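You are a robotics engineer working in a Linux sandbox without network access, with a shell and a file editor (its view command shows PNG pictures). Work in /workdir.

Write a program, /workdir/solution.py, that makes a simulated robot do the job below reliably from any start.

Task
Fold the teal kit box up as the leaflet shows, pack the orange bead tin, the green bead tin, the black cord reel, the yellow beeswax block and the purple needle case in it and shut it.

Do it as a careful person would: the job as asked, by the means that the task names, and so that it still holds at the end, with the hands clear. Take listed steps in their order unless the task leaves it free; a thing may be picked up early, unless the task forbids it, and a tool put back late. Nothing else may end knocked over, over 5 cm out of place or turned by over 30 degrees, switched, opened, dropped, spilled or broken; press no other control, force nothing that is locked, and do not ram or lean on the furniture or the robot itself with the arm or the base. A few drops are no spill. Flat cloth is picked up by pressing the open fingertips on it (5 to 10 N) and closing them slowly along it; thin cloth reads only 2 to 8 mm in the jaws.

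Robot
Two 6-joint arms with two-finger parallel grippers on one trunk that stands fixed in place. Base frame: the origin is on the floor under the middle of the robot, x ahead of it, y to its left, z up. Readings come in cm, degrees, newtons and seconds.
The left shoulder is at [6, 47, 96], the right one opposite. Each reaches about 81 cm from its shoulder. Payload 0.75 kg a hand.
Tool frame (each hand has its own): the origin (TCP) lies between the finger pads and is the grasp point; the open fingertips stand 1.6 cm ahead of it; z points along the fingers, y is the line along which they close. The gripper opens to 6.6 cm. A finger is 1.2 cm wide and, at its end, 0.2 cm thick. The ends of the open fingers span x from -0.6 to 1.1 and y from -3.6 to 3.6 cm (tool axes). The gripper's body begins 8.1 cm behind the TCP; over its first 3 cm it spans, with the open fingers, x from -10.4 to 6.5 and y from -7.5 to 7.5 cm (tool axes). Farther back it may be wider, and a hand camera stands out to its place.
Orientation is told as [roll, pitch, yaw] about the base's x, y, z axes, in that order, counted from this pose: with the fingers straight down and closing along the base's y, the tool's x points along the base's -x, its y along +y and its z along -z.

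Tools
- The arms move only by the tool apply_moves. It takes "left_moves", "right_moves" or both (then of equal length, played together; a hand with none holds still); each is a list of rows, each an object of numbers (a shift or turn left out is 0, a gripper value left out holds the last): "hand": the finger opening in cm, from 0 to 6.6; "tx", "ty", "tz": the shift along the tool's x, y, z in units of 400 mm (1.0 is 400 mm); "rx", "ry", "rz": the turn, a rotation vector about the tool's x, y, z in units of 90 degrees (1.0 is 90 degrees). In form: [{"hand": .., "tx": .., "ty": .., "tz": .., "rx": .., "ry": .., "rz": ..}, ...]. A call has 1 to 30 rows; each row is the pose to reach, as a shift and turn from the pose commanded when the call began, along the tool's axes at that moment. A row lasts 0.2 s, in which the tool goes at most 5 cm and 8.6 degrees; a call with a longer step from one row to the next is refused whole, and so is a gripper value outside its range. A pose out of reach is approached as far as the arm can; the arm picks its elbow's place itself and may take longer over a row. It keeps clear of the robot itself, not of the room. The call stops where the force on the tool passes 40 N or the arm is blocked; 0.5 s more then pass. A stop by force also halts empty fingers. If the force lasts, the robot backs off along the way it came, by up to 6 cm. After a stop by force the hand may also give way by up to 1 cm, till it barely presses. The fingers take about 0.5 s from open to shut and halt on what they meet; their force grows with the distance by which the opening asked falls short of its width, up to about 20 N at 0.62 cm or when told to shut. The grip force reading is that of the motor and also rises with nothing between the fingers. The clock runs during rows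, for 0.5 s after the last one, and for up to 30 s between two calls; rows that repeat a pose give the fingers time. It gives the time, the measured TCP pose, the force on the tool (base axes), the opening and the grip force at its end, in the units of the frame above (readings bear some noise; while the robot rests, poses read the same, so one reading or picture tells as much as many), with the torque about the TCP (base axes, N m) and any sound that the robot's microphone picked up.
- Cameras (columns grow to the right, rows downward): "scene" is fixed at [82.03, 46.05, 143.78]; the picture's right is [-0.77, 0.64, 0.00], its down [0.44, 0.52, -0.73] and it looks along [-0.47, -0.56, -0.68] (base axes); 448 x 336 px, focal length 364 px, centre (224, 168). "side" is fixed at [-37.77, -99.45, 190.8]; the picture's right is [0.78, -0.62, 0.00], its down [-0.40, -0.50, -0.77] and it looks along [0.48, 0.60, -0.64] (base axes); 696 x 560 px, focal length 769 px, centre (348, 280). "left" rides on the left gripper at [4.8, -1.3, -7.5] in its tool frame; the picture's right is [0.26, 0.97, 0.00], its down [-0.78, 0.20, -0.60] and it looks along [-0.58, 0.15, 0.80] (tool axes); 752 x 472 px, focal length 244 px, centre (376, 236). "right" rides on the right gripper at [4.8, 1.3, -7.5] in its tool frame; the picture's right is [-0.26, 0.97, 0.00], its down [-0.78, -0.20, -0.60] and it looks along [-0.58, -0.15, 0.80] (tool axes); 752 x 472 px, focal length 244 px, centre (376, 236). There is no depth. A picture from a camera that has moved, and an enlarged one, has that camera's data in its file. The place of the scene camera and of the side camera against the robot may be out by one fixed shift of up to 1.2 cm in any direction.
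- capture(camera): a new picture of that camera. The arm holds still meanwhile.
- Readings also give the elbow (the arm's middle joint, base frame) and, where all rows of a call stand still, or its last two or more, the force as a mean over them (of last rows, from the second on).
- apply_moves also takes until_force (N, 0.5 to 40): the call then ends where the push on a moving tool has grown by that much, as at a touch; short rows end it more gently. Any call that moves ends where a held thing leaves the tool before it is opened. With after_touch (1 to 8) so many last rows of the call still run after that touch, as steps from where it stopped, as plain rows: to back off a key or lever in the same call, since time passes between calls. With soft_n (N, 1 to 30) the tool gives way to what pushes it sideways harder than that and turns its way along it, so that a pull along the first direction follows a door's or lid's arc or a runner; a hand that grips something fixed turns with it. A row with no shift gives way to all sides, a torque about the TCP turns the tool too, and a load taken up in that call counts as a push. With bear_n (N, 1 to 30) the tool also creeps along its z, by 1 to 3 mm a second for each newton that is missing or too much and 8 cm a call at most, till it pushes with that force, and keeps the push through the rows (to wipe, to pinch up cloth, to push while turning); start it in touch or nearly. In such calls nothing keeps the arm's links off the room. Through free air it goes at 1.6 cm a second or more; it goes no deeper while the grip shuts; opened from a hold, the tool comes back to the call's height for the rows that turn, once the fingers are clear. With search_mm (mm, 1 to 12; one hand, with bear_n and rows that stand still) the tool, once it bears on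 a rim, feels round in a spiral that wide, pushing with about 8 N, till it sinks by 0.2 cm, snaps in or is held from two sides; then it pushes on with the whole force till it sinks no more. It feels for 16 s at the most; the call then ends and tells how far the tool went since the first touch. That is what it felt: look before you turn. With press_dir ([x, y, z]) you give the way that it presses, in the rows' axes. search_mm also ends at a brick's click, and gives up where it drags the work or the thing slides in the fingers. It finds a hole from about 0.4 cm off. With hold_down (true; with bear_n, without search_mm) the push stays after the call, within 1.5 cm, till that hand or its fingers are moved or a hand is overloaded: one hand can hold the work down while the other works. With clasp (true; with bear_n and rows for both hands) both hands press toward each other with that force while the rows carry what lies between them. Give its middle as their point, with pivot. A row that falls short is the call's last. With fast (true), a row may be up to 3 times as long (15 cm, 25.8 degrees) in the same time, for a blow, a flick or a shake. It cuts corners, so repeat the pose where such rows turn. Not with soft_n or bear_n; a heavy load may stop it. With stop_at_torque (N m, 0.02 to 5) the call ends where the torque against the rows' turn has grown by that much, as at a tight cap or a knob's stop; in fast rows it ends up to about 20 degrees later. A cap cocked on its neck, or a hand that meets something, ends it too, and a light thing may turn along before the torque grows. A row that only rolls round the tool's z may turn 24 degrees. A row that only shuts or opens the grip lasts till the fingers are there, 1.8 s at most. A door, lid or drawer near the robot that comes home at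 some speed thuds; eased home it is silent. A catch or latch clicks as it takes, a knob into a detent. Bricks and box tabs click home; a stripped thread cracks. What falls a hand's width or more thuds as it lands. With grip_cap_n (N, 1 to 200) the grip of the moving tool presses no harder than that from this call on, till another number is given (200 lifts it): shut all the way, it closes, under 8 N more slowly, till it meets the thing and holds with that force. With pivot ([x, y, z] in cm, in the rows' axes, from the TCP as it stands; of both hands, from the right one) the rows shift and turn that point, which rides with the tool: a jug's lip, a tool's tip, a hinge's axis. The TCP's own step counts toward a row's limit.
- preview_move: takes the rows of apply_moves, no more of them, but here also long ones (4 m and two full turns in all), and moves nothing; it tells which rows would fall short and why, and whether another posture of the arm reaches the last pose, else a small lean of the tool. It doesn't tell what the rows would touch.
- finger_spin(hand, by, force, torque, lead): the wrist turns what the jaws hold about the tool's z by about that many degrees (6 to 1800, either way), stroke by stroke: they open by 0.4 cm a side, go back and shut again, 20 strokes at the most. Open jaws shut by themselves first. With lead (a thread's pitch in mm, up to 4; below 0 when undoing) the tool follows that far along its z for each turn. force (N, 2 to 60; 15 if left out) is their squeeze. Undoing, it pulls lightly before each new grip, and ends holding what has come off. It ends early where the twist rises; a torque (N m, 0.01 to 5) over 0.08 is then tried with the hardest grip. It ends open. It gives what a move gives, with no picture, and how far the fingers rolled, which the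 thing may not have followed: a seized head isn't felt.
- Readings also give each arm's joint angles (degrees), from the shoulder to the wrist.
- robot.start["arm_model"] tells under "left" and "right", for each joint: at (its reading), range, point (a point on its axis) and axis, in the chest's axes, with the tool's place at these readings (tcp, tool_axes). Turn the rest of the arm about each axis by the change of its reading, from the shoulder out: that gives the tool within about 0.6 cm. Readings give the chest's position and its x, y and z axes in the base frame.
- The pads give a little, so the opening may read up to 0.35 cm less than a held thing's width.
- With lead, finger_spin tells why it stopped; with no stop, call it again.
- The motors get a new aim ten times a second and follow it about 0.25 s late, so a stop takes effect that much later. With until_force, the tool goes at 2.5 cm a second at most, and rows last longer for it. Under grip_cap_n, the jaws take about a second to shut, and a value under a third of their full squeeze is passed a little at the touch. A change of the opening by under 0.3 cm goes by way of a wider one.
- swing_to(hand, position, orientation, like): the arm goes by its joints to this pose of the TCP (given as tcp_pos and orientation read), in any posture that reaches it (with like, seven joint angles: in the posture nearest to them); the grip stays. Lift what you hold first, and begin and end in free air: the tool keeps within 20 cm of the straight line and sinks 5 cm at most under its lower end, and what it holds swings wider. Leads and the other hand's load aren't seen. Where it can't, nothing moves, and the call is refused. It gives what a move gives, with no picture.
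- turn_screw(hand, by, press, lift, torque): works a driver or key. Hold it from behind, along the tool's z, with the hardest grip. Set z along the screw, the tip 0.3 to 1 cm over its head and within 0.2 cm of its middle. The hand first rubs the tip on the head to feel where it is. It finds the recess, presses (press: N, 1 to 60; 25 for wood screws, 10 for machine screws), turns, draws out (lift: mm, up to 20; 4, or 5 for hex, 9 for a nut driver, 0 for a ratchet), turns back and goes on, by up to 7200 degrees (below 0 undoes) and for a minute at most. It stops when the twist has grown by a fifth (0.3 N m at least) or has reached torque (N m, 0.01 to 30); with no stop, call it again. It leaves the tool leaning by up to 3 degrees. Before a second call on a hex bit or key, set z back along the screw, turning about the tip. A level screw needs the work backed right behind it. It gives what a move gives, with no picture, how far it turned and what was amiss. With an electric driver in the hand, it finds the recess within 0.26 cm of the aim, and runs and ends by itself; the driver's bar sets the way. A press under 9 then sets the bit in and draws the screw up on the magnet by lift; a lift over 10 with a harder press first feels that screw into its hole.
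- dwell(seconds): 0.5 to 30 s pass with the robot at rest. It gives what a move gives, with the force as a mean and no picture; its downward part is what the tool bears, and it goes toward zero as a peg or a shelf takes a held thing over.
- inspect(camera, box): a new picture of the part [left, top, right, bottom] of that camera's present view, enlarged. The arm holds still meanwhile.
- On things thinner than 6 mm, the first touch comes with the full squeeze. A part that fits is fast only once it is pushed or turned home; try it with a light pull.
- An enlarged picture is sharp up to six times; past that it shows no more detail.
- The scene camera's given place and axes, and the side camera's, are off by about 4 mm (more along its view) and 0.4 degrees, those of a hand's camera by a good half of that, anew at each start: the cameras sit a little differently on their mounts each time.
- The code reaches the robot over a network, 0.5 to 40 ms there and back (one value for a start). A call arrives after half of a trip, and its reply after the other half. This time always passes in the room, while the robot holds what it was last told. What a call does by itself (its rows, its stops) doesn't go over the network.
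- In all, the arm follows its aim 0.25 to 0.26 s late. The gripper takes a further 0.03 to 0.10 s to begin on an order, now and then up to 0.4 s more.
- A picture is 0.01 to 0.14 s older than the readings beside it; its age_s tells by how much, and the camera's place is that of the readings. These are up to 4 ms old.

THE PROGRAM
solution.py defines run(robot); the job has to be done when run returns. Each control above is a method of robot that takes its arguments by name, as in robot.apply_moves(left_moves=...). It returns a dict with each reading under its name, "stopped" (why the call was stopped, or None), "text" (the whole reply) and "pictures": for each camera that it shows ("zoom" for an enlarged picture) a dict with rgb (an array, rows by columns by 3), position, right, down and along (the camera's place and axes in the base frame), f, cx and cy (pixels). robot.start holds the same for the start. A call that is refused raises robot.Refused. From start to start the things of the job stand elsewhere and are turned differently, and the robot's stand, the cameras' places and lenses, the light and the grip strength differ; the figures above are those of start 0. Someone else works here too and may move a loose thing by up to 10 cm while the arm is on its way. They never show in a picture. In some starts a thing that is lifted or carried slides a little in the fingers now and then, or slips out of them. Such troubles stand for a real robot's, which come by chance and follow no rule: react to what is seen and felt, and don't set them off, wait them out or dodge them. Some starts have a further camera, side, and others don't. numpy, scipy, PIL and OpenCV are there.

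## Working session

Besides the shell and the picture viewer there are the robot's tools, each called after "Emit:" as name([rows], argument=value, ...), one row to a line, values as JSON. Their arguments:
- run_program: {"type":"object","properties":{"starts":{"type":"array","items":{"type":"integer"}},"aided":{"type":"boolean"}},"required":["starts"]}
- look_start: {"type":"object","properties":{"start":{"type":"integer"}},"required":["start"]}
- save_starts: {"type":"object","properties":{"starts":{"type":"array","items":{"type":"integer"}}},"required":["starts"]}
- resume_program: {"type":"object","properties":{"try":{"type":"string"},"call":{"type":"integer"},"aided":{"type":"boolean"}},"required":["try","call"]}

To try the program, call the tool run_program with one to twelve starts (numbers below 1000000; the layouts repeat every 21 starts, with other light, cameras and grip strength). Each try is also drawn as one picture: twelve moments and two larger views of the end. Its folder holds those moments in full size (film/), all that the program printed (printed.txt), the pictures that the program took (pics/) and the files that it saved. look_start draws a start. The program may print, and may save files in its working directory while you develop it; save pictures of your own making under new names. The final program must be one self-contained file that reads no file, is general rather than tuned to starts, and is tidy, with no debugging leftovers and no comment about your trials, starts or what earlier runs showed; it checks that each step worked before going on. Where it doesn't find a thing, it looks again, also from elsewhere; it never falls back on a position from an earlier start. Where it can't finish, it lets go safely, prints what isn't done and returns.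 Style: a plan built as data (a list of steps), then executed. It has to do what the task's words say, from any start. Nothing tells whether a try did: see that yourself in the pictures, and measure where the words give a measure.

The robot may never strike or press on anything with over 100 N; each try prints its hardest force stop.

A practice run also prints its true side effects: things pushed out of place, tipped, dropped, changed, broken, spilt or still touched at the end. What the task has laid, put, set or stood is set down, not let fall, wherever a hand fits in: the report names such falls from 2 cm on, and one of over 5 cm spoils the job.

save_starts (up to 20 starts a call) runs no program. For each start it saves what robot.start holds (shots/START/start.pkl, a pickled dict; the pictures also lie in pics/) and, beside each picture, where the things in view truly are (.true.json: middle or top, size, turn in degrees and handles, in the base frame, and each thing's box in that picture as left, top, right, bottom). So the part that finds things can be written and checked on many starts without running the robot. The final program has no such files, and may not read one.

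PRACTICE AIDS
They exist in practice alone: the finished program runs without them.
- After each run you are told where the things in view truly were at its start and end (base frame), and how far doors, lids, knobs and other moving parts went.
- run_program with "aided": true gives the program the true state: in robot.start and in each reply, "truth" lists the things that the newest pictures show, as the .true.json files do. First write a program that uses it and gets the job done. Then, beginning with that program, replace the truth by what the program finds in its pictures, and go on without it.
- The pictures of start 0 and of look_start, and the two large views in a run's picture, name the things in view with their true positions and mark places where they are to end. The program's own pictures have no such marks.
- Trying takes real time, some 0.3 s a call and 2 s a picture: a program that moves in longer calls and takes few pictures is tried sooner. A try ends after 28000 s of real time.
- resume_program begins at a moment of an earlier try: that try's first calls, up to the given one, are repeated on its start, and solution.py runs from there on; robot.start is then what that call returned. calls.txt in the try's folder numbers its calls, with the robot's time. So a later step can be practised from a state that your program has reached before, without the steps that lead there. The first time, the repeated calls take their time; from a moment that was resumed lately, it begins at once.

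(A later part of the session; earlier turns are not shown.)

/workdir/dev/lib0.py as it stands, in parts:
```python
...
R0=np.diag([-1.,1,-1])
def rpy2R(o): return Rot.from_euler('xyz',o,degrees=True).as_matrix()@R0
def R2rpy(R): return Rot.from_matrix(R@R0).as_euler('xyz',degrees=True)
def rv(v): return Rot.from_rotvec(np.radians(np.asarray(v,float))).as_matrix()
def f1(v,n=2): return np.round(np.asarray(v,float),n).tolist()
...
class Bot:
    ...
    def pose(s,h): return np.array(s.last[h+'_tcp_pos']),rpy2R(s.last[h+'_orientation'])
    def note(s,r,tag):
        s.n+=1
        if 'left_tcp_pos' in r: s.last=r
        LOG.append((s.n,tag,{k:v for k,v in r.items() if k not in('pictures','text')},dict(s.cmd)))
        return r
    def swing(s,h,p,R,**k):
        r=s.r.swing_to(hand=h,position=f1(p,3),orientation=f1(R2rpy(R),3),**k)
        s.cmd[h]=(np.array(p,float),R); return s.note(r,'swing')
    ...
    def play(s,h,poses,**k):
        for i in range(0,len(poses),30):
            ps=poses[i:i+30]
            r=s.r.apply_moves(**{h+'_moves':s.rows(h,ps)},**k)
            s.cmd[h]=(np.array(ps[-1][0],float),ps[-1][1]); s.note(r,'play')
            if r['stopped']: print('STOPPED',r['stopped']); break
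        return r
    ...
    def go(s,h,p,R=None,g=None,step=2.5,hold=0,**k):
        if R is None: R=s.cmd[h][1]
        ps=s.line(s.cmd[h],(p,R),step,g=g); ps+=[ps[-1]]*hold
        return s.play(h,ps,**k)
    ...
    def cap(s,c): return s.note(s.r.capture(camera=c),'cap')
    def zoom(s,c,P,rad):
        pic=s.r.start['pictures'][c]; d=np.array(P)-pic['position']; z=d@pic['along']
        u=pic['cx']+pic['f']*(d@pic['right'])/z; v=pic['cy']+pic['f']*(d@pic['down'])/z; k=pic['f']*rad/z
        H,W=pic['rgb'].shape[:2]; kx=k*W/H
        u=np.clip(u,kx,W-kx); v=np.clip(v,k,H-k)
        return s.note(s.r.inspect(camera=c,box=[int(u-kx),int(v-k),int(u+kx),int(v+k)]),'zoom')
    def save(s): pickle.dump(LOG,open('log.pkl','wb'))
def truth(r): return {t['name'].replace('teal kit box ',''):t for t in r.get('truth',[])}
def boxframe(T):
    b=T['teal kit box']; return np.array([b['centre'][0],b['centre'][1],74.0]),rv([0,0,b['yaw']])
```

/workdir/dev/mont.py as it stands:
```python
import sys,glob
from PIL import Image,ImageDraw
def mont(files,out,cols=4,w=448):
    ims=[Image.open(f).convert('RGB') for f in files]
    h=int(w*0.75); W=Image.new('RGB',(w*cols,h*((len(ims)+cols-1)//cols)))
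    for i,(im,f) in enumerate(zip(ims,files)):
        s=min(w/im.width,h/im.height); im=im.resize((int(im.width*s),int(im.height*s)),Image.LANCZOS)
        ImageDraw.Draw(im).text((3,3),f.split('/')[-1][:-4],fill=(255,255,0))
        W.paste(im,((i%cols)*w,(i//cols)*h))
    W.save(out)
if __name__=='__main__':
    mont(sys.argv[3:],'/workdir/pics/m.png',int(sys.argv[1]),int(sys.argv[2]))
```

Emit:
run_program(starts=[15], aided=true)

```text
start 15: the program ran to its end; ended at 7 s after 14 calls; force stops 0; side effects: none; picture: runs/004_start15/film.png
truly, at the start (base frame, cm): teal kit box middle [40.9, 18.7, 74.1], turned -87.0 degrees; orange bead tin middle [48.4, -0.9, 75.0], turned 73.0 degrees; teal kit box inside top [41.1, 18.7, 74.3], turned -87.0 degrees; green bead tin middle [27.9, -3.4, 75.0], turned 67.0 degrees; black cord reel middle [56.8, 4.0, 75.1], turned -36.0 degrees; yellow beeswax block middle [26.7, 5.0, 74.9], turned -111.0 degrees; purple needle case middle [45.9, -9.5, 74.8], turned 73.0 degrees; teal kit box front wall middle [32.4, 18.2, 74.1], turned to -0.0 degrees (shut 90.0, open 0.0); teal kit box wall top middle [29.9, 18.0, 74.1], turned to -0.0 degrees (shut 90.0, open 0.0); teal kit box left front ear middle [31.5, 28.9, 74.1], turned to -0.0 degrees (shut 90.0, open 0.0); teal kit box left side middle [40.3, 29.5, 74.1], turned to 0.0 degrees (shut 90.0, open 0.0); teal kit box inner wall middle [27.4, 17.9, 74.1], turned to 0.0 degrees (shut 90.0, open 0.0); teal kit box back wall middle [49.5, 19.2, 74.1], turned to -0.0 degrees (shut 90.0, open 0.0); teal kit box left back ear middle [48.8, 30.0, 74.1], turned to 0.0 degrees (shut 90.0, open 0.0); teal kit box right front ear middle [32.8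, 7.4, 74.1], turned to -0.0 degrees (shut 90.0, open 0.0); teal kit box right side middle [41.6, 7.9, 74.1], turned to 0.0 degrees (shut 90.0, open 0.0)
truly, at the end (base frame, cm): teal kit box middle [40.9, 18.7, 74.1], turned -87.0 degrees; orange bead tin middle [48.4, -0.9, 75.0], turned 73.0 degrees; teal kit box inside top [41.1, 18.7, 74.3], turned -87.0 degrees; green bead tin middle [27.9, -3.4, 75.0], turned 67.0 degrees; black cord reel middle [56.8, 4.0, 75.1], turned -36.0 degrees; yellow beeswax block middle [26.7, 5.0, 74.9], turned -111.0 degrees; purple needle case middle [45.9, -9.5, 74.8], turned 73.0 degrees
truly, parts that move: teal kit box front wall turns from 90 (shut) to 0 (open) degrees: -0 at the start, -0 to -0 on the way, -0 at the end; teal kit box wall top turns from 90 (shut) to 0 (open) degrees: -0 at the start, -0 to -0 on the way, -0 at the end; teal kit box left front ear turns from 90 (shut) to 0 (open) degrees: -0 at the start, -0 to -0 on the way, -0 at the end; teal kit box left side turns from 90 (shut) to 0 (open) degrees: 0 at the start, 0 to 0 on the way, 0 at the end; teal kit box inner wall turns from 90 (shut) to 0 (open) degrees: 0 at the start, 0 to 0 on the way, 0 at the end; teal kit box back wall turns from 90 (shut) to 0 (open) degrees: -0 at the start, -0 to -0 on the way, -0 at the end; teal kit box left back ear turns from 90 (shut) to 0 (open) degrees: 0 at the start, 0 to 0 on the way, 0 at the end; teal kit box right front ear turns from 90 (shut) to 0 (open) degrees: -0 at the start, -0 to -0 on the way, -0 at the end
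```

```bash
cd /workdir; ls runs/004_start15/pics/*zoom.png; cat > dev/rect.py <<'EOF'
import numpy as np,cv2,json,sys
def load(f):
    c={k:np.array(v) for k,v in json.load(open(f[:-4]+'.json')).items()}; c['rgb']=cv2.imread(f)[:,:,::-1]; return c
def proj(c,P):
    d=P-c['position']; z=d@c['along']
    return np.stack([c['cx']+c['f']*(d@c['right'])/z-.5,c['cy']+c['f']*(d@c['down'])/z-.5],-1)
def rect(c,o,yaw,xs,ys,z):
    a=np.radians(yaw); X,Y=np.meshgrid(xs,ys)
    P=np.stack([o[0]+X*np.cos(a)-Y*np.sin(a),o[1]+X*np.sin(a)+Y*np.cos(a),X*0+z],-1)
    uv=proj(c,P).astype(np.float32)
    return cv2.remap(np.ascontiguousarray(c['rgb']),uv[...,0],uv[...,1],cv2.INTER_CUBIC)
EOF
python3 -c "
import sys;sys.path.insert(0,'dev')
from rect import *
import glob
fs=sorted(glob.glob('runs/004_start15/pics/*zoom.png'))
S=34
xs=np.arange(-15,15,1/S);ys=np.arange(-18,28,1/S)
out=np.zeros((len(ys),len(xs),3),np.uint8)
for f in fs[:3]+fs[6:]:
    c=load(f); im=rect(c,[40.9,18.7],-86.6,xs,ys,74.3)
    m=cv2.erode((im.sum(2)>0).astype(np.uint8),np.ones((9,9)))>0
    out[m]=im[m]
out=np.ascontiguousarray(out.transpose(1,0,2))
for y in range(-18,28):
    cv2.putText(out,str(y),(int((y+18)*S)-6,12),0,0.4,(255,0,0))
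    for x in range(-15,15): cv2.circle(out,(int((y+18)*S),int((x+15)*S)),1,(255,0,0),-1)
for x in range(-15,15): cv2.putText(out,str(x),(2,int((x+15)*S)+4),0,0.4,(255,0,0))
cv2.imwrite('pics/m.png',out[:,:,::-1])
"
```

```text
runs/004_start15/pics/004_zoom.png
runs/004_start15/pics/005_zoom.png
runs/004_start15/pics/006_zoom.png
runs/004_start15/pics/007_zoom.png
runs/004_start15/pics/008_zoom.png
runs/004_start15/pics/009_zoom.png
runs/004_start15/pics/010_zoom.png
runs/004_start15/pics/011_zoom.png
runs/004_start15/pics/012_zoom.png
runs/004_start15/pics/013_zoom.png
runs/004_start15/pics/014_zoom.png
runs/004_start15/pics/015_zoom.png
```

View /workdir/pics/m.png

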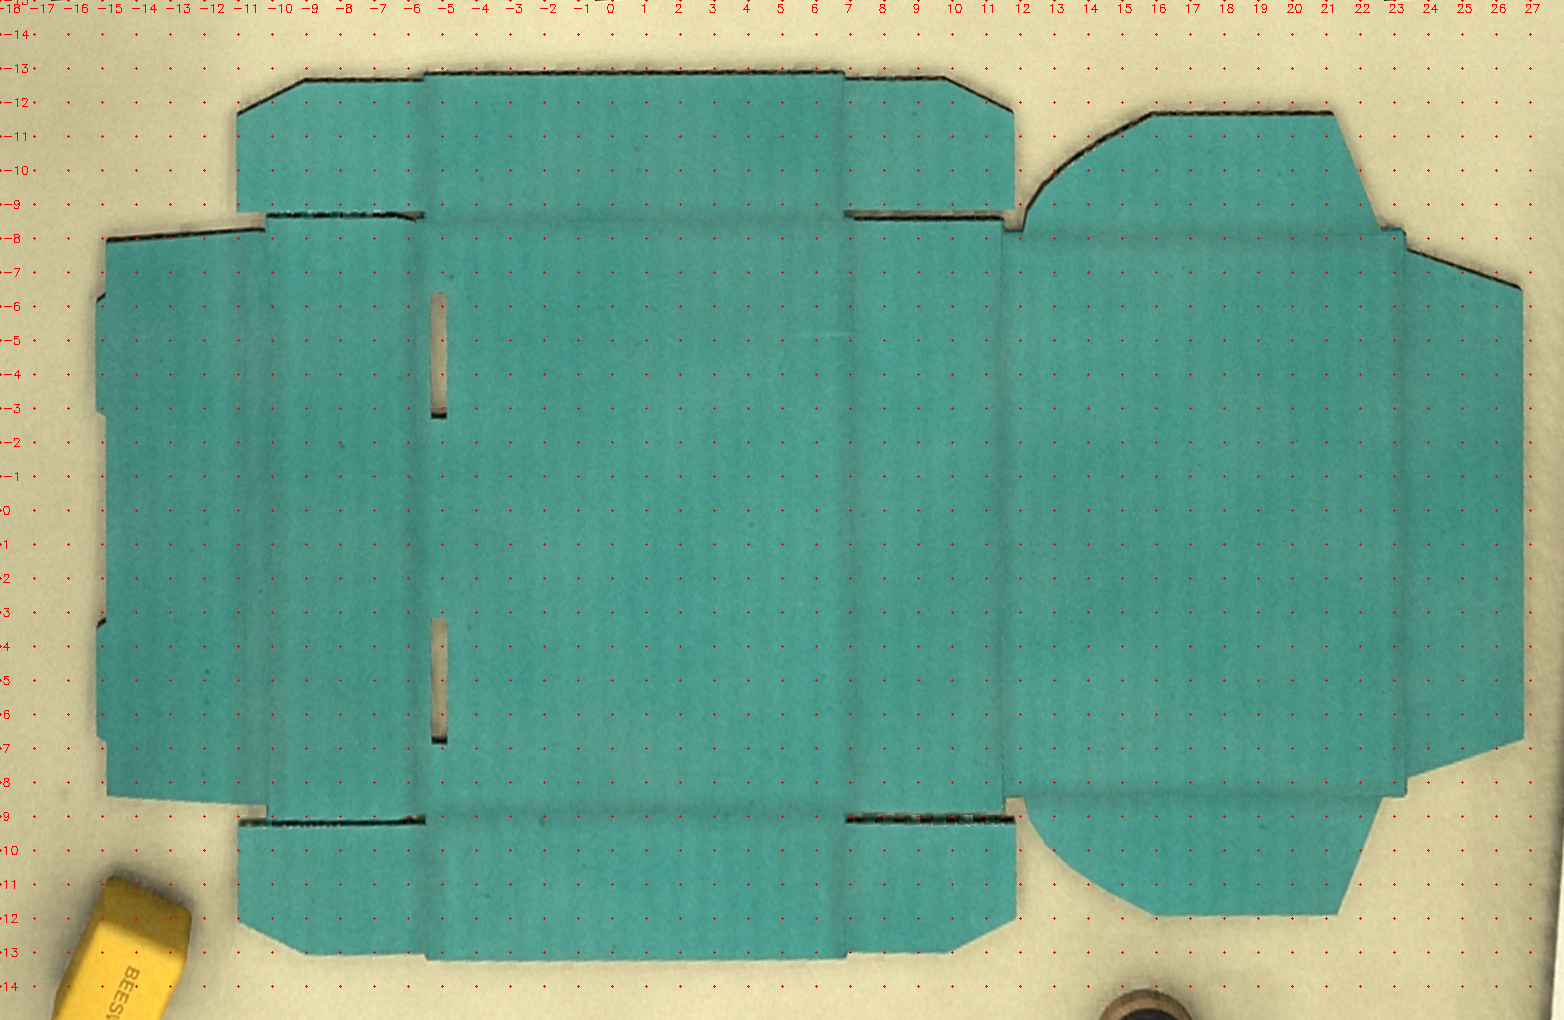

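```bash
cd /workdir; cat >> dev/lib0.py <<'EOF'
SH={'left side':'LS','right side':'RS','left front ear':'LF','right front ear':'RF','left back ear':'LB','right back ear':'RB','front wall':'FW','wall top':'WT','inner wall':'IW','back wall':'BW','lid':'LID','left lid wing':'LW','right lid wing':'RW','lid flap':'FL'}
def angs(r):
    T=truth(r); s=' '.join('%s%.0f'%(v,T[k]['now']) for k,v in SH.items() if k in T and abs(T[k]['now'])>0.5)
    if 'teal kit box' in T: b=T['teal kit box']; s+=' | %s y%s t%s'%(b['centre'],b['yaw'],b['tilt'])
    return s
def toolR(z,y):
    z=np.array(z,float); z/=np.linalg.norm(z); y=np.array(y,float); y-=z*(y@z); y/=np.linalg.norm(y)
    return np.column_stack([np.cross(y,z),y,z])
def tr(b,h,tag=''):
    p,R=b.pose(h); pc,Rc=b.cmd[h]; snd=[l for l in b.last['text'].split('\n') if 'sound' in l or 'hear' in l]
    print(b.n,tag,h[0],f1(p),'e',f1(p-pc),'F',b.last[h+'_contact_force'],'w',b.last[h+'_gripper_width'],angs(b.last),*snd)
EOF
cat > dev/e3.py <<'EOF'
def run(robot):
    b=Bot(robot); T=truth(robot.start); c,B=boxframe(T)
    W=lambda *q: c+B@np.array(q,float)
    Rr=B@toolR([-.35,0,-1],[0,1,0])
    b.swing('left',W(-17,0,14),B@toolR([0,0,-1],[-1,0,0]))
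    b.swing('right',W(4,0,10),Rr); tr(b,'right')
    for z in (4,3,2.5,2,1.5,1,.5,0):
        b.go('right',W(4,0,z),hold=1); tr(b,'right','z%s'%z)
    b.cap('scene'); b.cap('right')
    for z in (4,2.5,2,1.6,1.2):
        b.go('left',W(-11.5,0,z),hold=1); tr(b,'left','z%s'%z)
    b.cap('left'); b.zoom('scene',W(-10,0,2),10)
    for x in (-10.5,-10,-9.5,-9):
        b.go('left',W(x,0,1.6),hold=1); tr(b,'left','x%s'%x)
    b.cap('left'); b.zoom('scene',W(-10,0,2),10)
    for x,z in ((-9,2.2),(-8.8,2.8),(-8.5,3.4),(-8,4),(-7,4.5),(-6,4.5),(-5,4.5)):
        b.go('left',W(x,0,z),hold=1); tr(b,'left','x%s z%s'%(x,z))
        b.zoom('scene',W(-10,0,2),10)
    b.go('left',W(-8,0,4.5),hold=1); tr(b,'left')
    b.go('left',W(-8,0,10),hold=1); tr(b,'left')
    b.note(robot.dwell(seconds=5),'dwell'); tr(b,'left')
    b.cap('left'); b.zoom('scene',W(-10,0,2),10)
    b.save()
EOF
cat dev/lib0.py dev/e3.py > solution.py
```

```text
(no output)
```

Emit:
run_program(starts=[9], aided=true)

```text
start 9: the program ran to its end; ended at 36 s after 44 calls; force stops 1, the hardest at 40 N; side effects: none; picture: runs/005_start9/film.png
truly, at the start (base frame, cm): teal kit box middle [37.9, 7.4, 74.1], turned -82.0 degrees; orange bead tin middle [39.0, -19.6, 75.0], turned 92.0 degrees; teal kit box inside top [38.1, 7.4, 74.3], turned -82.0 degrees; green bead tin middle [28.4, -14.0, 75.0], turned 93.0 degrees; black cord reel middle [47.0, -20.6, 75.1], turned -157.0 degrees; yellow beeswax block middle [52.5, -11.2, 74.9], turned -32.0 degrees; purple needle case middle [38.1, -11.8, 74.8], turned -72.0 degrees; teal kit box front wall middle [29.4, 6.2, 74.1], turned to -0.0 degrees (shut 90.0, open 0.0); teal kit box wall top middle [27.0, 5.8, 74.1],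 turned to -0.0 degrees (shut 90.0, open 0.0); teal kit box right side middle [39.4, -3.4, 74.1], turned to 0.0 degrees (shut 90.0, open 0.0); teal kit box inner wall middle [24.5, 5.5, 74.1], turned to 0.0 degrees (shut 90.0, open 0.0); teal kit box right front ear middle [30.7, -4.5, 74.1], turned to -0.0 degrees (shut 90.0, open 0.0); teal kit box back wall middle [46.4, 8.5, 74.1], turned to -0.0 degrees (shut 90.0, open 0.0); teal kit box left side middle [36.4, 18.1, 74.1], turned to 0.0 degrees (shut 90.0, open 0.0); teal kit box left front ear middle [27.7, 16.8, 74.1], turned to -0.0 degrees (shut 90.0, open 0.0); teal kit box right back ear middle [47.8, -2.2, 74.1], turned to 0.0 degrees (shut 90.0, open 0.0)
truly, at the end (base frame, cm): teal kit box middle [38.6, 8.2, 74.1], turned -82.0 degrees; orange bead tin middle [39.0, -19.6, 75.0], turned 92.0 degrees; teal kit box inside top [38.8, 8.2, 74.3], turned -82.0 degrees; green bead tin middle [28.4, -14.0, 75.0], turned 93.0 degrees; black cord reel middle [47.0, -20.6, 75.1], turned -157.0 degrees; yellow beeswax block middle [52.5, -11.2, 74.9], turned -32.0 degrees; purple needle case middle [38.1, -11.8, 74.8], turned -72.0 degrees; teal kit box right side middle [40.2, -2.5, 74.2], turned to 0.1 degrees (shut 90.0, open 0.0); teal kit box left side middle [37.1, 18.9, 74.2], turned to 0.2 degrees (shut 90.0, open 0.0); teal kit box back wall middle [47.1, 9.4, 74.2], turned to 0.1 degrees (shut 90.0, open 0.0); teal kit box right back ear middle [48.6, -1.3, 74.2], turned to 0.1 degrees (shut 90.0, open 0.0); teal kit box front wall middle [30.1, 7.0, 74.2], turned to 0.2 degrees (shut 90.0, open 0.0); teal kit box right front ear middle [31.5, -3.7, 74.2], turned to -0.0 degrees (shut 90.0, open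 0.0); teal kit box left front ear middle [28.4, 17.6, 74.2], turned to -0.0 degrees (shut 90.0, open 0.0); teal kit box wall top middle [27.7, 6.6, 74.2], turned to -0.0 degrees (shut 90.0, open 0.0); teal kit box left back ear middle [45.5, 20.1, 74.2], turned to 0.2 degrees (shut 90.0, open 0.0)
truly, parts that move: teal kit box front wall turns from 90 (shut) to 0 (open) degrees: -0 at the start, -0 to 0.2 on the way, 0.2 at the end; teal kit box wall top turns from 90 (shut) to 0 (open) degrees: -0 at the start, -0 to -0 on the way, -0 at the end; teal kit box right side turns from 90 (shut) to 0 (open) degrees: 0 at the start, 0 to 0.1 on the way, 0.1 at the end; teal kit box inner wall turns from 90 (shut) to 0 (open) degrees: 0 at the start, 0 to 0 on the way, -0 at the end; teal kit box right front ear turns from 90 (shut) to 0 (open) degrees: -0 at the start, -0 to -0 on the way, -0 at the end; teal kit box back wall turns from 90 (shut) to 0 (open) degrees: -0 at the start, -0 to 0.2 on the way, 0.1 at the end; teal kit box left side turns from 90 (shut) to 0 (open) degrees: 0 at the start, 0 to 0.2 on the way, 0.2 at the end; teal kit box left front ear turns from 90 (shut) to 0 (open) degrees: -0 at the start, -0 to -0 on the way, -0 at the end
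0.36, 0.02, 1.16] F [-8.0, -11.4, 18.6] w 6.51  | [38.2, 8.0, 74.1] y-82.0 t0
10 z0 r [38.99, 3.7, 75.64] e [0.53, 0.26, 1.64] F [-8.0, -13.4, 22.0] w 6.51  | [38.4, 8.2, 74.1] y-82.0 t0
13 z4 l [35.96, 19.45, 77.43] e [-0.34, 0.66, -0.57] F [-4.0, 4.5, 2.8] w 6.6  | [38.4, 8.3, 74.1] y-82.0 t0
14 z2.5 l [36.05, 19.42, 75.94] e [-0.25, 0.63, -0.56] F [-3.7, 3.8, 2.8] w 6.6  | [38.4, 8.3, 74.1] y-82.0 t0
15 z2 l [36.02, 19.38, 75.78] e [-0.28, 0.59, -0.22] F [-4.3, 4.4, 8.9] w 6.54  | [38.4, 8.3, 74.1] y-82.0 t0
16 z1.6 l [36.04, 19.36, 75.76] e [-0.26, 0.57, 0.16] F [-7.1, 7.0, 16.5] w 6.51  | [38.4, 8.3, 74.1] y-82.0 t0
17 z1.2 l [36.05, 19.33, 75.75] e [-0.25, 0.54, 0.55] F [-8.7, 10.2, 22.9] w 6.45  | [38.4, 8.3, 74.1] y-82.0 t0
20 x-10.5 l [36.09, 19.27, 75.79] e [-0.35, 1.47, 0.19] F [-14.4, 18.0, 24.2] w 6.36  | [38.5, 8.3, 74.1] y-82.0 t0
21 x-10 l [36.14, 19.18, 75.82] e [-0.37, 1.88, 0.22] F [-17.7, 22.6, 27.9] w 6.3  | [38.5, 8.3, 74.1] y-82.0 t0
STOPPED stopped in row 2 (left hand): the force on the tool passed its limit at 40 N (the readings are from after the stop); the commanded pose is now the measured one
22 x-9.5 l [36.39, 18.79, 75.87] e [-0.19, 1.98, 0.27] F [4.2, -6.0, -0.7] w 6.33  | [38.6, 8.2, 74.1] y-82.0 t0
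23 x-9 l [36.34, 18.83, 75.88] e [-0.31, 2.52, 0.28] F [-1.4, 2.4, 1.5] w 6.27  | [38.6, 8.2, 74.1] y-82.0 t0
26 x-9 z2.2 l [36.07, 19.04, 75.94] e [-0.58, 2.73, -0.26] F [-1.8, 1.0, -3.3] w 6.27  | [38.6, 8.2, 74.1] y-82.0 t0
28 x-8.8 z2.8 l [36.04, 19.03, 76.23] e [-0.64, 2.92, -0.57] F [-0.4, 0.0, -4.6] w 6.27  | [38.6, 8.2, 74.1] y-82.0 t0
30 x-8.5 z3.4 l [36.12, 18.71, 76.79] e [-0.6, 2.89, -0.61] F [0.5, 1.1, -3.8] w 6.27  | [38.6, 8.2, 74.1] y-82.0 t0
32 x-8 z4 l [36.23, 18.19, 77.32] e [-0.56, 2.87, -0.68] F [0.8, 0.7, -4.1] w 6.27  | [38.6, 8.2, 74.1] y-82.0 t0
34 x-7 z4.5 l [36.57, 17.07, 78.23] e [-0.36, 2.74, -0.27] F [-1.8, 2.4, -0.6] w 6.27  | [38.6, 8.2, 74.1] y-82.0 t0
36 x-6 z4.5 l [36.88, 15.95, 78.75] e [-0.18, 2.61, 0.25] F [-4.4, 5.7, 1.2] w 6.27  | [38.6, 8.2, 74.1] y-82.0 t0
38 x-5 z4.5 l [36.98, 14.89, 78.7] e [-0.22, 2.54, 0.2] F [-3.9, 5.9, 2.1] w 6.27  | [38.6, 8.2, 74.1] y-82.0 t0
40  l [36.33, 17.5, 78.08] e [-0.46, 2.18, -0.42] F [4.7, -6.0, -3.6] w 6.27  | [38.6, 8.2, 74.1] y-82.0 t0
41  l [36.16, 17.65, 83.35] e [-0.63, 2.33, -0.65] F [0.3, -0.8, -4.8] w 6.27  | [38.6, 8.2, 74.1] y-82.0 t0
42  l [36.25, 17.57, 83.48] e [-0.54, 2.25, -0.52] F [1.1, -1.9, -3.6] w 6.27  | [38.6, 8.2, 74.1] y-82.0 t0
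```

```bash
cd /workdir; head -10 runs/005_start9/printed.txt; python3 dev/mont.py 4 448 $(ls runs/005_start9/pics/*.png | grep -v 000_ | head -12)
```

```text
2  r [38.37, 2.65, 82.73] e [-0.09, -0.79, -1.27] F [-7.3, -10.4, 1.1] w 6.6  | [37.9, 7.4, 74.1] y-82.0 t0
3 z4 r [38.6, 3.02, 77.35] e [0.14, -0.42, -0.65] F [2.4, 2.0, 3.1] w 6.6  | [37.9, 7.4, 74.1] y-82.0 t0
4 z3 r [38.59, 2.98, 76.34] e [0.13, -0.46, -0.66] F [1.0, 0.4, 1.8] w 6.6  | [37.9, 7.4, 74.1] y-82.0 t0
5 z2.5 r [38.52, 2.9, 75.8] e [0.06, -0.54, -0.7] F [-2.1, -3.5, 3.6] w 6.6  | [37.9, 7.4, 74.1] y-82.0 t0
6 z2 r [38.56, 3.0, 75.75] e [0.1, -0.44, -0.25] F [-6.3, -8.7, 8.9] w 6.57  | [38.0, 7.5, 74.1] y-82.0 t0
7 z1.5 r [38.65, 3.15, 75.73] e [0.19, -0.29, 0.23] F [-4.5, -7.2, 12.5] w 6.54  | [38.1, 7.6, 74.1] y-82.0 t0
8 z1 r [38.72, 3.3, 75.68] e [0.26, -0.14, 0.68] F [-7.2, -10.3, 15.0] w 6.54  | [38.1, 7.8, 74.1] y-82.0 t0
9 z0.5 r [38.82, 3.46, 75.66] e [0.36, 0.02, 1.16] F [-8.0, -11.4, 18.6] w 6.51  | [38.2, 8.0, 74.1] y-82.0 t0
10 z0 r [38.99, 3.7, 75.64] e [0.53, 0.26, 1.64] F [-8.0, -13.4, 22.0] w 6.51  | [38.4, 8.2, 74.1] y-82.0 t0
13 z4 l [35.96, 19.45, 77.43] e [-0.34, 0.66, -0.57] F [-4.0, 4.5, 2.8] w 6.6  | [38.4, 8.3, 74.1] y-82.0 t0
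```

View /workdir/pics/m.png

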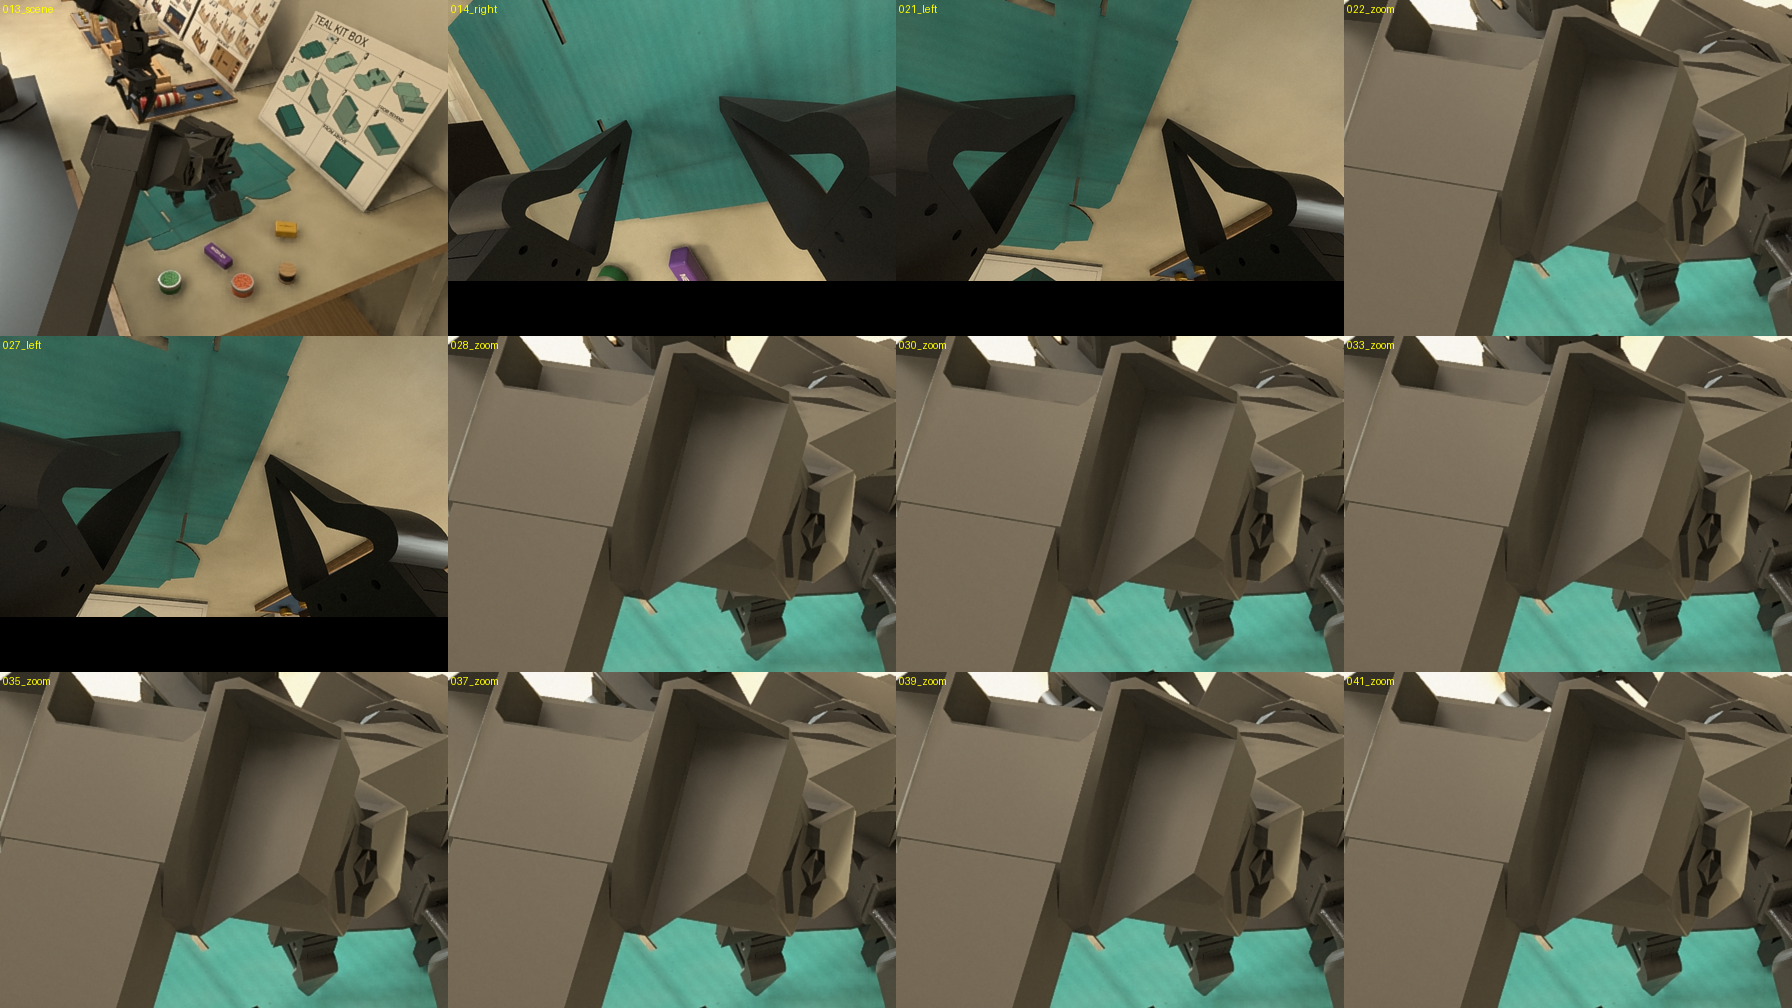

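```bash
cd /workdir; cat > dev/kin.py <<'EOF'
SIDE={'left':-1.,'right':1.}
UPPER=np.array([5.955,0,30.]); FORE=30.0; HAND=19.97
MT=np.array([[0,0,1.],[0,1,0],[-1,0,0]])
def rx(a): c,s=np.cos(a),np.sin(a); return np.array([[1,0,0],[0,c,-s],[0,s,c]])
def ry(a): c,s=np.cos(a),np.sin(a); return np.array([[c,0,s],[0,1,0],[-s,0,c]])
def rz(a): c,s=np.cos(a),np.sin(a); return np.array([[c,-s,0],[s,c,0],[0,0,1]])
def shoulder(h): return np.array([6.,-47*SIDE[h],96.])
def chain(h,q):
    S=shoulder(h); A=rz(q[0]); B=A@ry(q[1]); E=S+B@UPPER; C=B@ry(q[2]-np.pi/2); Wr=E+C[:,0]*FORE
    D=C@rx(q[3]); F=D@ry(q[4]); G=F@rx(q[5])
    return Wr+G[:,0]*HAND,G@MT,np.array([S,S,E,Wr,Wr,Wr]),np.array([A[:,2],A[:,1],A[:,1],C[:,0],D[:,1],F[:,0]])
def fk(h,q): return chain(h,q)[:2]
def wrap(a): return (a+np.pi)%(2*np.pi)-np.pi
def ik(h,p,R,near=None):
    w=np.asarray(p)-R[:,2]*HAND-shoulder(h); r=np.hypot(w[0],w[1]); d=np.hypot(r,w[2]); L=np.linalg.norm(UPPER); off=np.arctan2(UPPER[0],UPPER[2])
    if d>L+FORE: return None
    q0=np.arctan2(w[1],w[0])
    q1=np.arctan2(r,w[2])-np.arccos((L*L+d*d-FORE*FORE)/(2*L*d))-off
    q2=np.pi-np.arccos((L*L+FORE*FORE-d*d)/(2*L*FORE))+off
    M=(rz(q0)@ry(q1+q2-np.pi/2)).T@R@MT.T
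    q4=np.arccos(np.clip(M[0,0],-1,1)); q3=np.arctan2(M[1,0],-M[2,0]); q5=np.arctan2(M[0,1],M[0,2])
    a=np.array([q0,q1,q2,q3,q4,q5]); b=np.array([q0,q1,q2,wrap(q3+np.pi),-q4,wrap(q5+np.pi)])
    if near is not None and abs(b[3]-near[3])<abs(a[3]-near[3]): return b
    return a
def qread(h,r):
    j=np.radians(r[h+'_joint angles'])[[0,1,3,4,5,6]]; s=SIDE[h]; return j*[s,1,1,s,1,s]
def jac(h,q):
    p,R,O,Z=chain(h,q); return np.vstack([np.cross(Z,p-O).T,Z.T])
EOF
cat > dev/e4.py <<'EOF'
def run(robot):
    b=Bot(robot); T=truth(robot.start); c,B=boxframe(T); rng=np.random.default_rng(1)
    park={'left':([14,62,108],rpy2R([0,0,30])),'right':([14,-62,108],rpy2R([0,0,-30]))}
    b.swing('right',*park['right'])
    for h in ('left','right'):
        first=True; n=0
        while n<22:
            p=c+B@[rng.uniform(-10,10),rng.uniform(-8,12),rng.uniform(5,14)]
            az=np.arctan2(*(p-shoulder(h))[1::-1])
            R=rz(az)@rv([rng.uniform(-35,35),rng.uniform(-45,10),0])@rz(rng.uniform(-2.4,2.4))@R0
            q=ik(h,p,R)
            if q is None or q[2]<np.radians(35) or p[0]-R[0,2]*12<32 or q[4]<.4: continue
            if first: b.swing(h,p+[0,0,3],R,like=f1(np.degrees(np.insert(q*[SIDE[h],1,1,SIDE[h],1,SIDE[h]],2,0)))); first=False
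            q0=ik(h,*b.cmd[h]); N=int(max(np.abs(q-q0).max()/np.radians(5),np.linalg.norm(p-b.cmd[h][0])/3))+1
            ps=[fk(h,q0+(q-q0)*i/N) for i in range(1,N+1)]
            if min(x[0][2] for x in ps)<78.5: continue
            try: b.play(h,ps)
            except robot.Refused as e: print(e); continue
            b.cap(h); n+=1
            for k in range(3):
                d=rng.normal(size=3); d*=rng.choice([.3,.7,1.5])/np.linalg.norm(d)
                b.go(h,b.cmd[h][0]+d,hold=int(rng.choice([0,3])))
        b.swing(h,b.cmd[h][0]+[0,0,10],b.cmd[h][1])
        b.swing(h,*park[h])
    b.save()
EOF
cat dev/lib0.py dev/kin.py dev/e4.py > solution.py; cat dev/lib0.py dev/kin.py > /tmp/l.py; cd /tmp; python3 -c "
from l import *
for i in range(0,20,3):
  s=pickle.load(open(f'/workdir/shots/{i}/start.pkl','rb'))
  for h in SIDE:
    q=qread(h,s); p,R=fk(h,q); print(f1(p-s[h+'_tcp_pos']),f1(R2rpy(R)-s[h+'_orientation']),f1(np.degrees(ik(h,s[h+'_tcp_pos'],rpy2R(s[h+'_orientation']))-q)))
"
```

```text
[-0.03, 0.0, 0.02] [0.02, 0.04, -0.09] [0.02, 0.01, 0.02, 0.01, -0.08, -0.07]
[0.01, -0.02, 0.03] [-0.05, -0.08, 0.09] [-0.01, 0.04, 0.0, 0.08, 0.02, 0.09]
[0.05, 0.02, -0.03] [0.03, 0.02, 0.01] [-0.06, -0.06, 0.05, 0.0, -0.03, -0.05]
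[-0.01, 0.0, 0.03] [0.08, 0.07, -0.01] [0.04, 0.02, 0.02, -0.1, -0.03, 0.04]
[-0.01, 0.01, 0.01] [0.02, 0.08, -0.09] [-0.02, -0.02, 0.06, 0.05, -0.09, -0.12]
[-0.01, -0.03, -0.03] [-0.1, 0.06, -0.01] [0.0, -0.03, -0.01, 0.01, -0.07, -0.01]
[0.01, -0.01, -0.01] [0.04, 0.01, 0.01] [0.01, -0.08, 0.11, -0.02, -0.07, 0.01]
[-0.03, 0.02, -0.02] [0.0, 0.04, 0.09] [-0.04, 0.0, -0.05, -0.03, 0.03, 0.06]
[-0.02, -0.04, -0.02] [-0.08, 0.06, -0.07] [0.01, -0.02, -0.01, 0.1, 0.01, -0.08]
[-0.0, -0.01, 0.04] [0.0, 0.04, -0.01] [0.02, 0.01, 0.05, -0.04, -0.09, 0.01]
[0.03, -0.01, 0.03] [-0.09, -0.06, -0.09] [-0.03, 0.03, 0.01, 0.03, 0.06, -0.13]
[-0.04, -0.05, -0.03] [-0.05, 0.14, -0.01] [0.03, 0.04, -0.12, -0.08, -0.03, 0.02]
[0.0, -0.02, -0.02] [-0.02, 0.06, -0.09] [-0.0, -0.05, 0.04, 0.05, -0.02, -0.11]
[0.0, -0.04, 0.0] [-0.07, 0.07, 0.0] [0.04, 0.01, -0.01, -0.03, -0.1, 0.04]
```

Emit:
run_program(starts=[9,3], aided=true)

```text
start 9: the program ran to its end; ended at 337 s after 235 calls; force stops 0; side effects: none; picture: runs/006_start9/film.png
truly, at the start (base frame, cm): teal kit box middle [37.9, 7.4, 74.1], turned -82.0 degrees; orange bead tin middle [39.0, -19.6, 75.0], turned 92.0 degrees; teal kit box inside top [38.1, 7.4, 74.3], turned -82.0 degrees; green bead tin middle [28.4, -14.0, 75.0], turned 93.0 degrees; black cord reel middle [47.0, -20.6, 75.1], turned -157.0 degrees; yellow beeswax block middle [52.5, -11.2, 74.9], turned -32.0 degrees; purple needle case middle [38.1, -11.8, 74.8], turned -72.0 degrees; teal kit box front wall middle [29.4, 6.2, 74.1], turned to -0.0 degrees (shut 90.0, open 0.0); teal kit box wall top middle [27.0, 5.8, 74.1], turned to -0.0 degrees (shut 90.0, open 0.0); teal kit box right side middle [39.4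, -3.4, 74.1], turned to 0.0 degrees (shut 90.0, open 0.0); teal kit box inner wall middle [24.5, 5.5, 74.1], turned to 0.0 degrees (shut 90.0, open 0.0); teal kit box right front ear middle [30.7, -4.5, 74.1], turned to -0.0 degrees (shut 90.0, open 0.0); teal kit box back wall middle [46.4, 8.5, 74.1], turned to -0.0 degrees (shut 90.0, open 0.0); teal kit box left side middle [36.4, 18.1, 74.1], turned to 0.0 degrees (shut 90.0, open 0.0); teal kit box left front ear middle [27.7, 16.8, 74.1], turned to -0.0 degrees (shut 90.0, open 0.0); teal kit box right back ear middle [47.8, -2.2, 74.1], turned to 0.0 degrees (shut 90.0, open 0.0)
truly, at the end (base frame, cm): teal kit box middle [37.6, 7.4, 74.2], turned -82.0 degrees; orange bead tin middle [39.0, -19.6, 75.0], turned 92.0 degrees; teal kit box inside top [37.8, 7.4, 74.3], turned -82.0 degrees; green bead tin middle [28.4, -14.0, 75.0], turned 93.0 degrees; black cord reel middle [47.0, -20.6, 75.1], turned -157.0 degrees; yellow beeswax block middle [52.5, -11.2, 74.9], turned -32.0 degrees; purple needle case middle [38.1, -11.8, 74.8], turned -72.0 degrees
truly, parts that move: teal kit box front wall turns from 90 (shut) to 0 (open) degrees: -0 at the start, -0 to -0 on the way, -0 at the end; teal kit box wall top turns from 90 (shut) to 0 (open) degrees: -0 at the start, -0 to -0 on the way, 0 at the end; teal kit box right side turns from 90 (shut) to 0 (open) degrees: 0 at the start, 0 to 0 on the way, 0 at the end; teal kit box inner wall turns from 90 (shut) to 0 (open) degrees: 0 at the start, 0 to 0 on the way, -0 at the end; teal kit box right front ear turns from 90 (shut) to 0 (open) degrees: -0 at the start, -0 to -0 on the way, 0 at the end; teal kit box back wall turns from 90 (shut)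 to 0 (open) degrees: -0 at the start, -0 to -0 on the way, -0 at the end; teal kit box left side turns from 90 (shut) to 0 (open) degrees: 0 at the start, 0 to 0 on the way, 0 at the end; teal kit box left front ear turns from 90 (shut) to 0 (open) degrees: -0 at the start, -0 to -0 on the way, 0 at the end
row 1 steps farther than a row can; nothing moved

start 3: the program ran to its end; ended at 405 s after 247 calls; force stops 0; side effects: none; picture: runs/006_start3/film.png
truly, at the start (base frame, cm): teal kit box middle [35.6, 11.0, 74.1], turned -89.0 degrees; orange bead tin middle [34.8, -16.9, 75.0], turned -18.0 degrees; teal kit box inside top [35.8, 11.0, 74.3], turned -89.0 degrees; green bead tin middle [42.7, -15.4, 75.0], turned -104.0 degrees; black cord reel middle [27.5, -23.8, 75.1], turned -6.0 degrees; yellow beeswax block middle [47.7, -5.3, 74.9], turned -157.0 degrees; purple needle case middle [58.3, -11.0, 74.8], turned -4.0 degrees; teal kit box right side middle [35.8, 0.2, 74.1], turned to 0.0 degrees (shut 90.0, open 0.0); teal kit box front wall middle [27.1, 10.8, 74.1], turned to -0.0 degrees (shut 90.0, open 0.0); teal kit box wall top middle [24.6, 10.8, 74.1], turned to -0.0 degrees (shut 90.0, open 0.0); teal kit box right front ear middle [27.1, 0.0, 74.1], turned to -0.0 degrees (shut 90.0, open 0.0); teal kit box back wall middle [44.2, 11.2, 74.1], turned to -0.0 degrees (shut 90.0, open 0.0); teal kit box inner wall middle [22.1, 10.7, 74.1], turned to 0.0 degrees (shut 90.0, open 0.0); teal kit box right back ear middle [44.3, 0.4, 74.1], turned to 0.0 degrees (shut 90.0, open 0.0); teal kit box left side middle [35.4, 21.8, 74.1], turned to 0.0 degrees (shut 90.0, open 0.0); teal kit box left front ear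 middle [26.7, 21.6, 74.1], turned to -0.0 degrees (shut 90.0, open 0.0)
truly, at the end (base frame, cm): teal kit box middle [36.3, 10.6, 74.2], turned -89.0 degrees; orange bead tin middle [34.8, -16.9, 75.0], turned -18.0 degrees; teal kit box inside top [36.4, 10.6, 74.3], turned -89.0 degrees; green bead tin middle [42.7, -15.4, 75.0], turned -104.0 degrees; black cord reel middle [27.5, -23.8, 75.1], turned -6.0 degrees; yellow beeswax block middle [47.7, -5.3, 74.9], turned -157.0 degrees; purple needle case middle [58.3, -11.0, 74.8], turned -4.0 degrees
truly, parts that move: teal kit box right side turns from 90 (shut) to 0 (open) degrees: 0 at the start, 0 to 0 on the way, -0 at the end; teal kit box front wall turns from 90 (shut) to 0 (open) degrees: -0 at the start, -0 to -0 on the way, 0 at the end; teal kit box wall top turns from 90 (shut) to 0 (open) degrees: -0 at the start, -0 to -0 on the way, -0 at the end; teal kit box right front ear turns from 90 (shut) to 0 (open) degrees: -0 at the start, -0 to -0 on the way, 0 at the end; teal kit box back wall turns from 90 (shut) to 0 (open) degrees: -0 at the start, -0 to -0 on the way, 0 at the end; teal kit box inner wall turns from 90 (shut) to 0 (open) degrees: 0 at the start, 0 to 0 on the way, -0 at the end; teal kit box right back ear turns from 90 (shut) to 0 (open) degrees: 0 at the start, 0 to 0.1 on the way, 0.1 at the end; teal kit box left side turns from 90 (shut) to 0 (open) degrees: 0 at the start, 0 to 0 on the way, 0 at the end
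row 1 steps farther than a row can; nothing moved
row 1 steps farther than a row can; nothing moved
row 1 steps farther than a row can; nothing moved
```

```bash
cd /workdir; ls runs/006_start9 | head; cat > dev/fit1.py <<'EOF'
import sys; exec(open('/workdir/dev/lib0.py').read()); exec(open('/workdir/dev/kin.py').read())
np.set_printoptions(precision=2,suppress=True,linewidth=160)
for run in ('006_start9','006_start3'):
  L=pickle.load(open(f'/workdir/runs/{run}/log.pkl','rb'))
  for h in SIDE:
    rows=[];pq=None
    for n,tag,r,cmd in L:
        if h+'_tcp_pos' not in r: continue
        qr=qread(h,r); qc=ik(h,*cmd[h],near=qr); qm=ik(h,r[h+'_tcp_pos'],rpy2R(r[h+'_orientation']),near=qr)
        if tag=='play' and pq is not None and np.abs(qc-pq).max()>1e-5: rows.append((qc,qm,qc-pq,qm-pm,np.r_[r[h+'_contact_force'],r[h+'_wrist_torque']]))
        pq=qc;pm=qm
    qc,qm,dq,dm,F=[np.array(x) for x in zip(*rows)]
    e=np.degrees(wrap(qm-qc)); dm=np.degrees(dm)
    print(run,h,len(e))
    G=[]
    for q in qm:
        p,R,O,Z=chain(h,q); g=np.array([0,0,-1.])
        tau=lambda P:np.array([Z[j]@np.cross(P-O[j],g) for j in range(6)])
        G.append([tau(O[2]),tau(O[3]),tau(O[3]+R[:,2]*10),tau(O[3]+R[:,0]*10)])
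    G=np.array(G)
    for j in range(6):
        m=(np.abs(dm[:,j])>0.25)&(np.abs(e[:,j])<5)
        cols=[np.sign(dm[:,j]),np.ones(len(e))]+([G[:,0,j],G[:,1,j],G[:,2,j]-G[:,1,j]] if j==1 else [G[:,1,j],G[:,2,j]-G[:,1,j]] if j==2 else [G[:,2,j],G[:,3,j]] if j>2 else [])
        A=np.column_stack(cols); w=np.linalg.lstsq(A[m],e[m,j],rcond=None)[0]; res=e[m,j]-A[m]@w
        print('  j',j,m.sum(),'std',e[m,j].std().round(2),'res',res.std().round(3),np.round(w,4).tolist())
    tau=np.array([jac(h,q).T@np.r_[f[:3]/100,f[3:]] for q,f in zip(qm,F)])
    print('  k',[ (np.polyfit(np.radians(e[:,j]),tau[:,j],1).round(2).tolist(),np.corrcoef(e[:,j],tau[:,j])[0,1].round(2)) for j in range(6)])
EOF
python3 dev/fit1.py
```

```text
calls.txt
film
film.png
log.pkl
pics
printed.txt
solution.py
006_start9 left 91
  j 0 44 std 0.29 res 0.079 [-0.278, 0.009]
  j 1 47 std 0.72 res 0.1 [-0.7801, 0.2572, 0.0309, 0.0048, -0.0075]
  j 2 73 std 0.49 res 0.17 [-0.4368, -0.365, 0.034, 0.0312]
  j 3 61 std 0.35 res 0.209 [-0.1347, 0.0347, 0.0628, -0.008]
  j 4 74 std 0.2 res 0.163 [-0.1102, -0.05, 0.0295, -0.0041]
  j 5 66 std 0.46 res 0.235 [-0.3713, -0.0121, -0.0, 0.0305]
  k [([58.34, -0.09], np.float64(0.44)), ([19.02, -0.14], np.float64(0.25)), ([224.61, -2.12], np.float64(0.9)), ([-5.95, 0.08], np.float64(-0.15)), ([-174.88, -0.13], np.float64(-0.43)), ([7.6, 0.01], np.float64(0.78))]
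006_start9 right 92
  j 0 49 std 0.33 res 0.097 [-0.3169, 0.0041]
  j 1 58 std 0.78 res 0.164 [-0.8341, -0.4877, -0.0315, 0.0481, 0.0353]
  j 2 74 std 0.54 res 0.25 [-0.4606, -0.3423, 0.0344, -0.004]
  j 3 59 std 0.37 res 0.24 [-0.1453, 0.0161, 0.0623, -0.003]
  j 4 79 std 0.23 res 0.192 [-0.0751, 0.0153, 0.0269, 0.0159]
  j 5 67 std 0.4 res 0.257 [-0.2901, 0.0069, 0.0, 0.0153]
  k [([66.35, 0.08], np.float64(0.32)), ([15.15, -0.05], np.float64(0.16)), ([217.98, -2.1], np.float64(0.83)), ([-1.97, 0.02], np.float64(-0.05)), ([17.23, -0.09], np.float64(0.03)), ([6.65, -0.0], np.float64(0.67))]
006_start3 left 98
  j 0 61 std 0.29 res 0.117 [-0.2716, -0.0651]
  j 1 53 std 0.66 res 0.13 [-0.7247, -0.3595, 0.0, 0.0318, 0.0325]
  j 2 69 std 0.51 res 0.228 [-0.4526, 0.3454, 0.0054, 0.0025]
  j 3 59 std 0.44 res 0.365 [-0.1148, -0.0584, 0.0583, 0.0125]
  j 4 75 std 0.22 res 0.184 [-0.1063, -0.0621, 0.0152, -0.0093]
  j 5 69 std 0.54 res 0.32 [-0.3675, -0.0926, 0.0, -0.0572]
  k [([35.4, 0.16], np.float64(0.32)), ([28.01, -0.17], np.float64(0.32)), ([189.45, -1.34], np.float64(0.84)), ([-2.88, -0.01], np.float64(-0.1)), ([-76.27, -0.11], np.float64(-0.24)), ([3.71, 0.0], np.float64(0.47))]
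006_start3 right 95
  j 0 46 std 0.28 res 0.082 [-0.264, 0.0248]
  j 1 63 std 0.89 res 0.161 [-0.8797, 0.776, 0.0456, -0.0097, -0.0129]
  j 2 80 std 0.55 res 0.315 [-0.432, -0.8148, 0.0417, 0.067]
  j 3 56 std 0.33 res 0.212 [-0.1334, -0.0213, 0.0425, -0.0109]
  j 4 77 std 0.25 res 0.219 [-0.1067, 0.0428, -0.0112, -0.0132]
  j 5 67 std 0.43 res 0.285 [-0.307, 0.0386, -0.0, 0.0097]
  k [([58.68, -0.2], np.float64(0.29)), ([9.48, 0.23], np.float64(0.14)), ([172.01, -1.57], np.float64(0.74)), ([-4.94, -0.01], np.float64(-0.17)), ([-81.18, 0.06], np.float64(-0.18)), ([4.68, -0.0], np.float64(0.59))]
```

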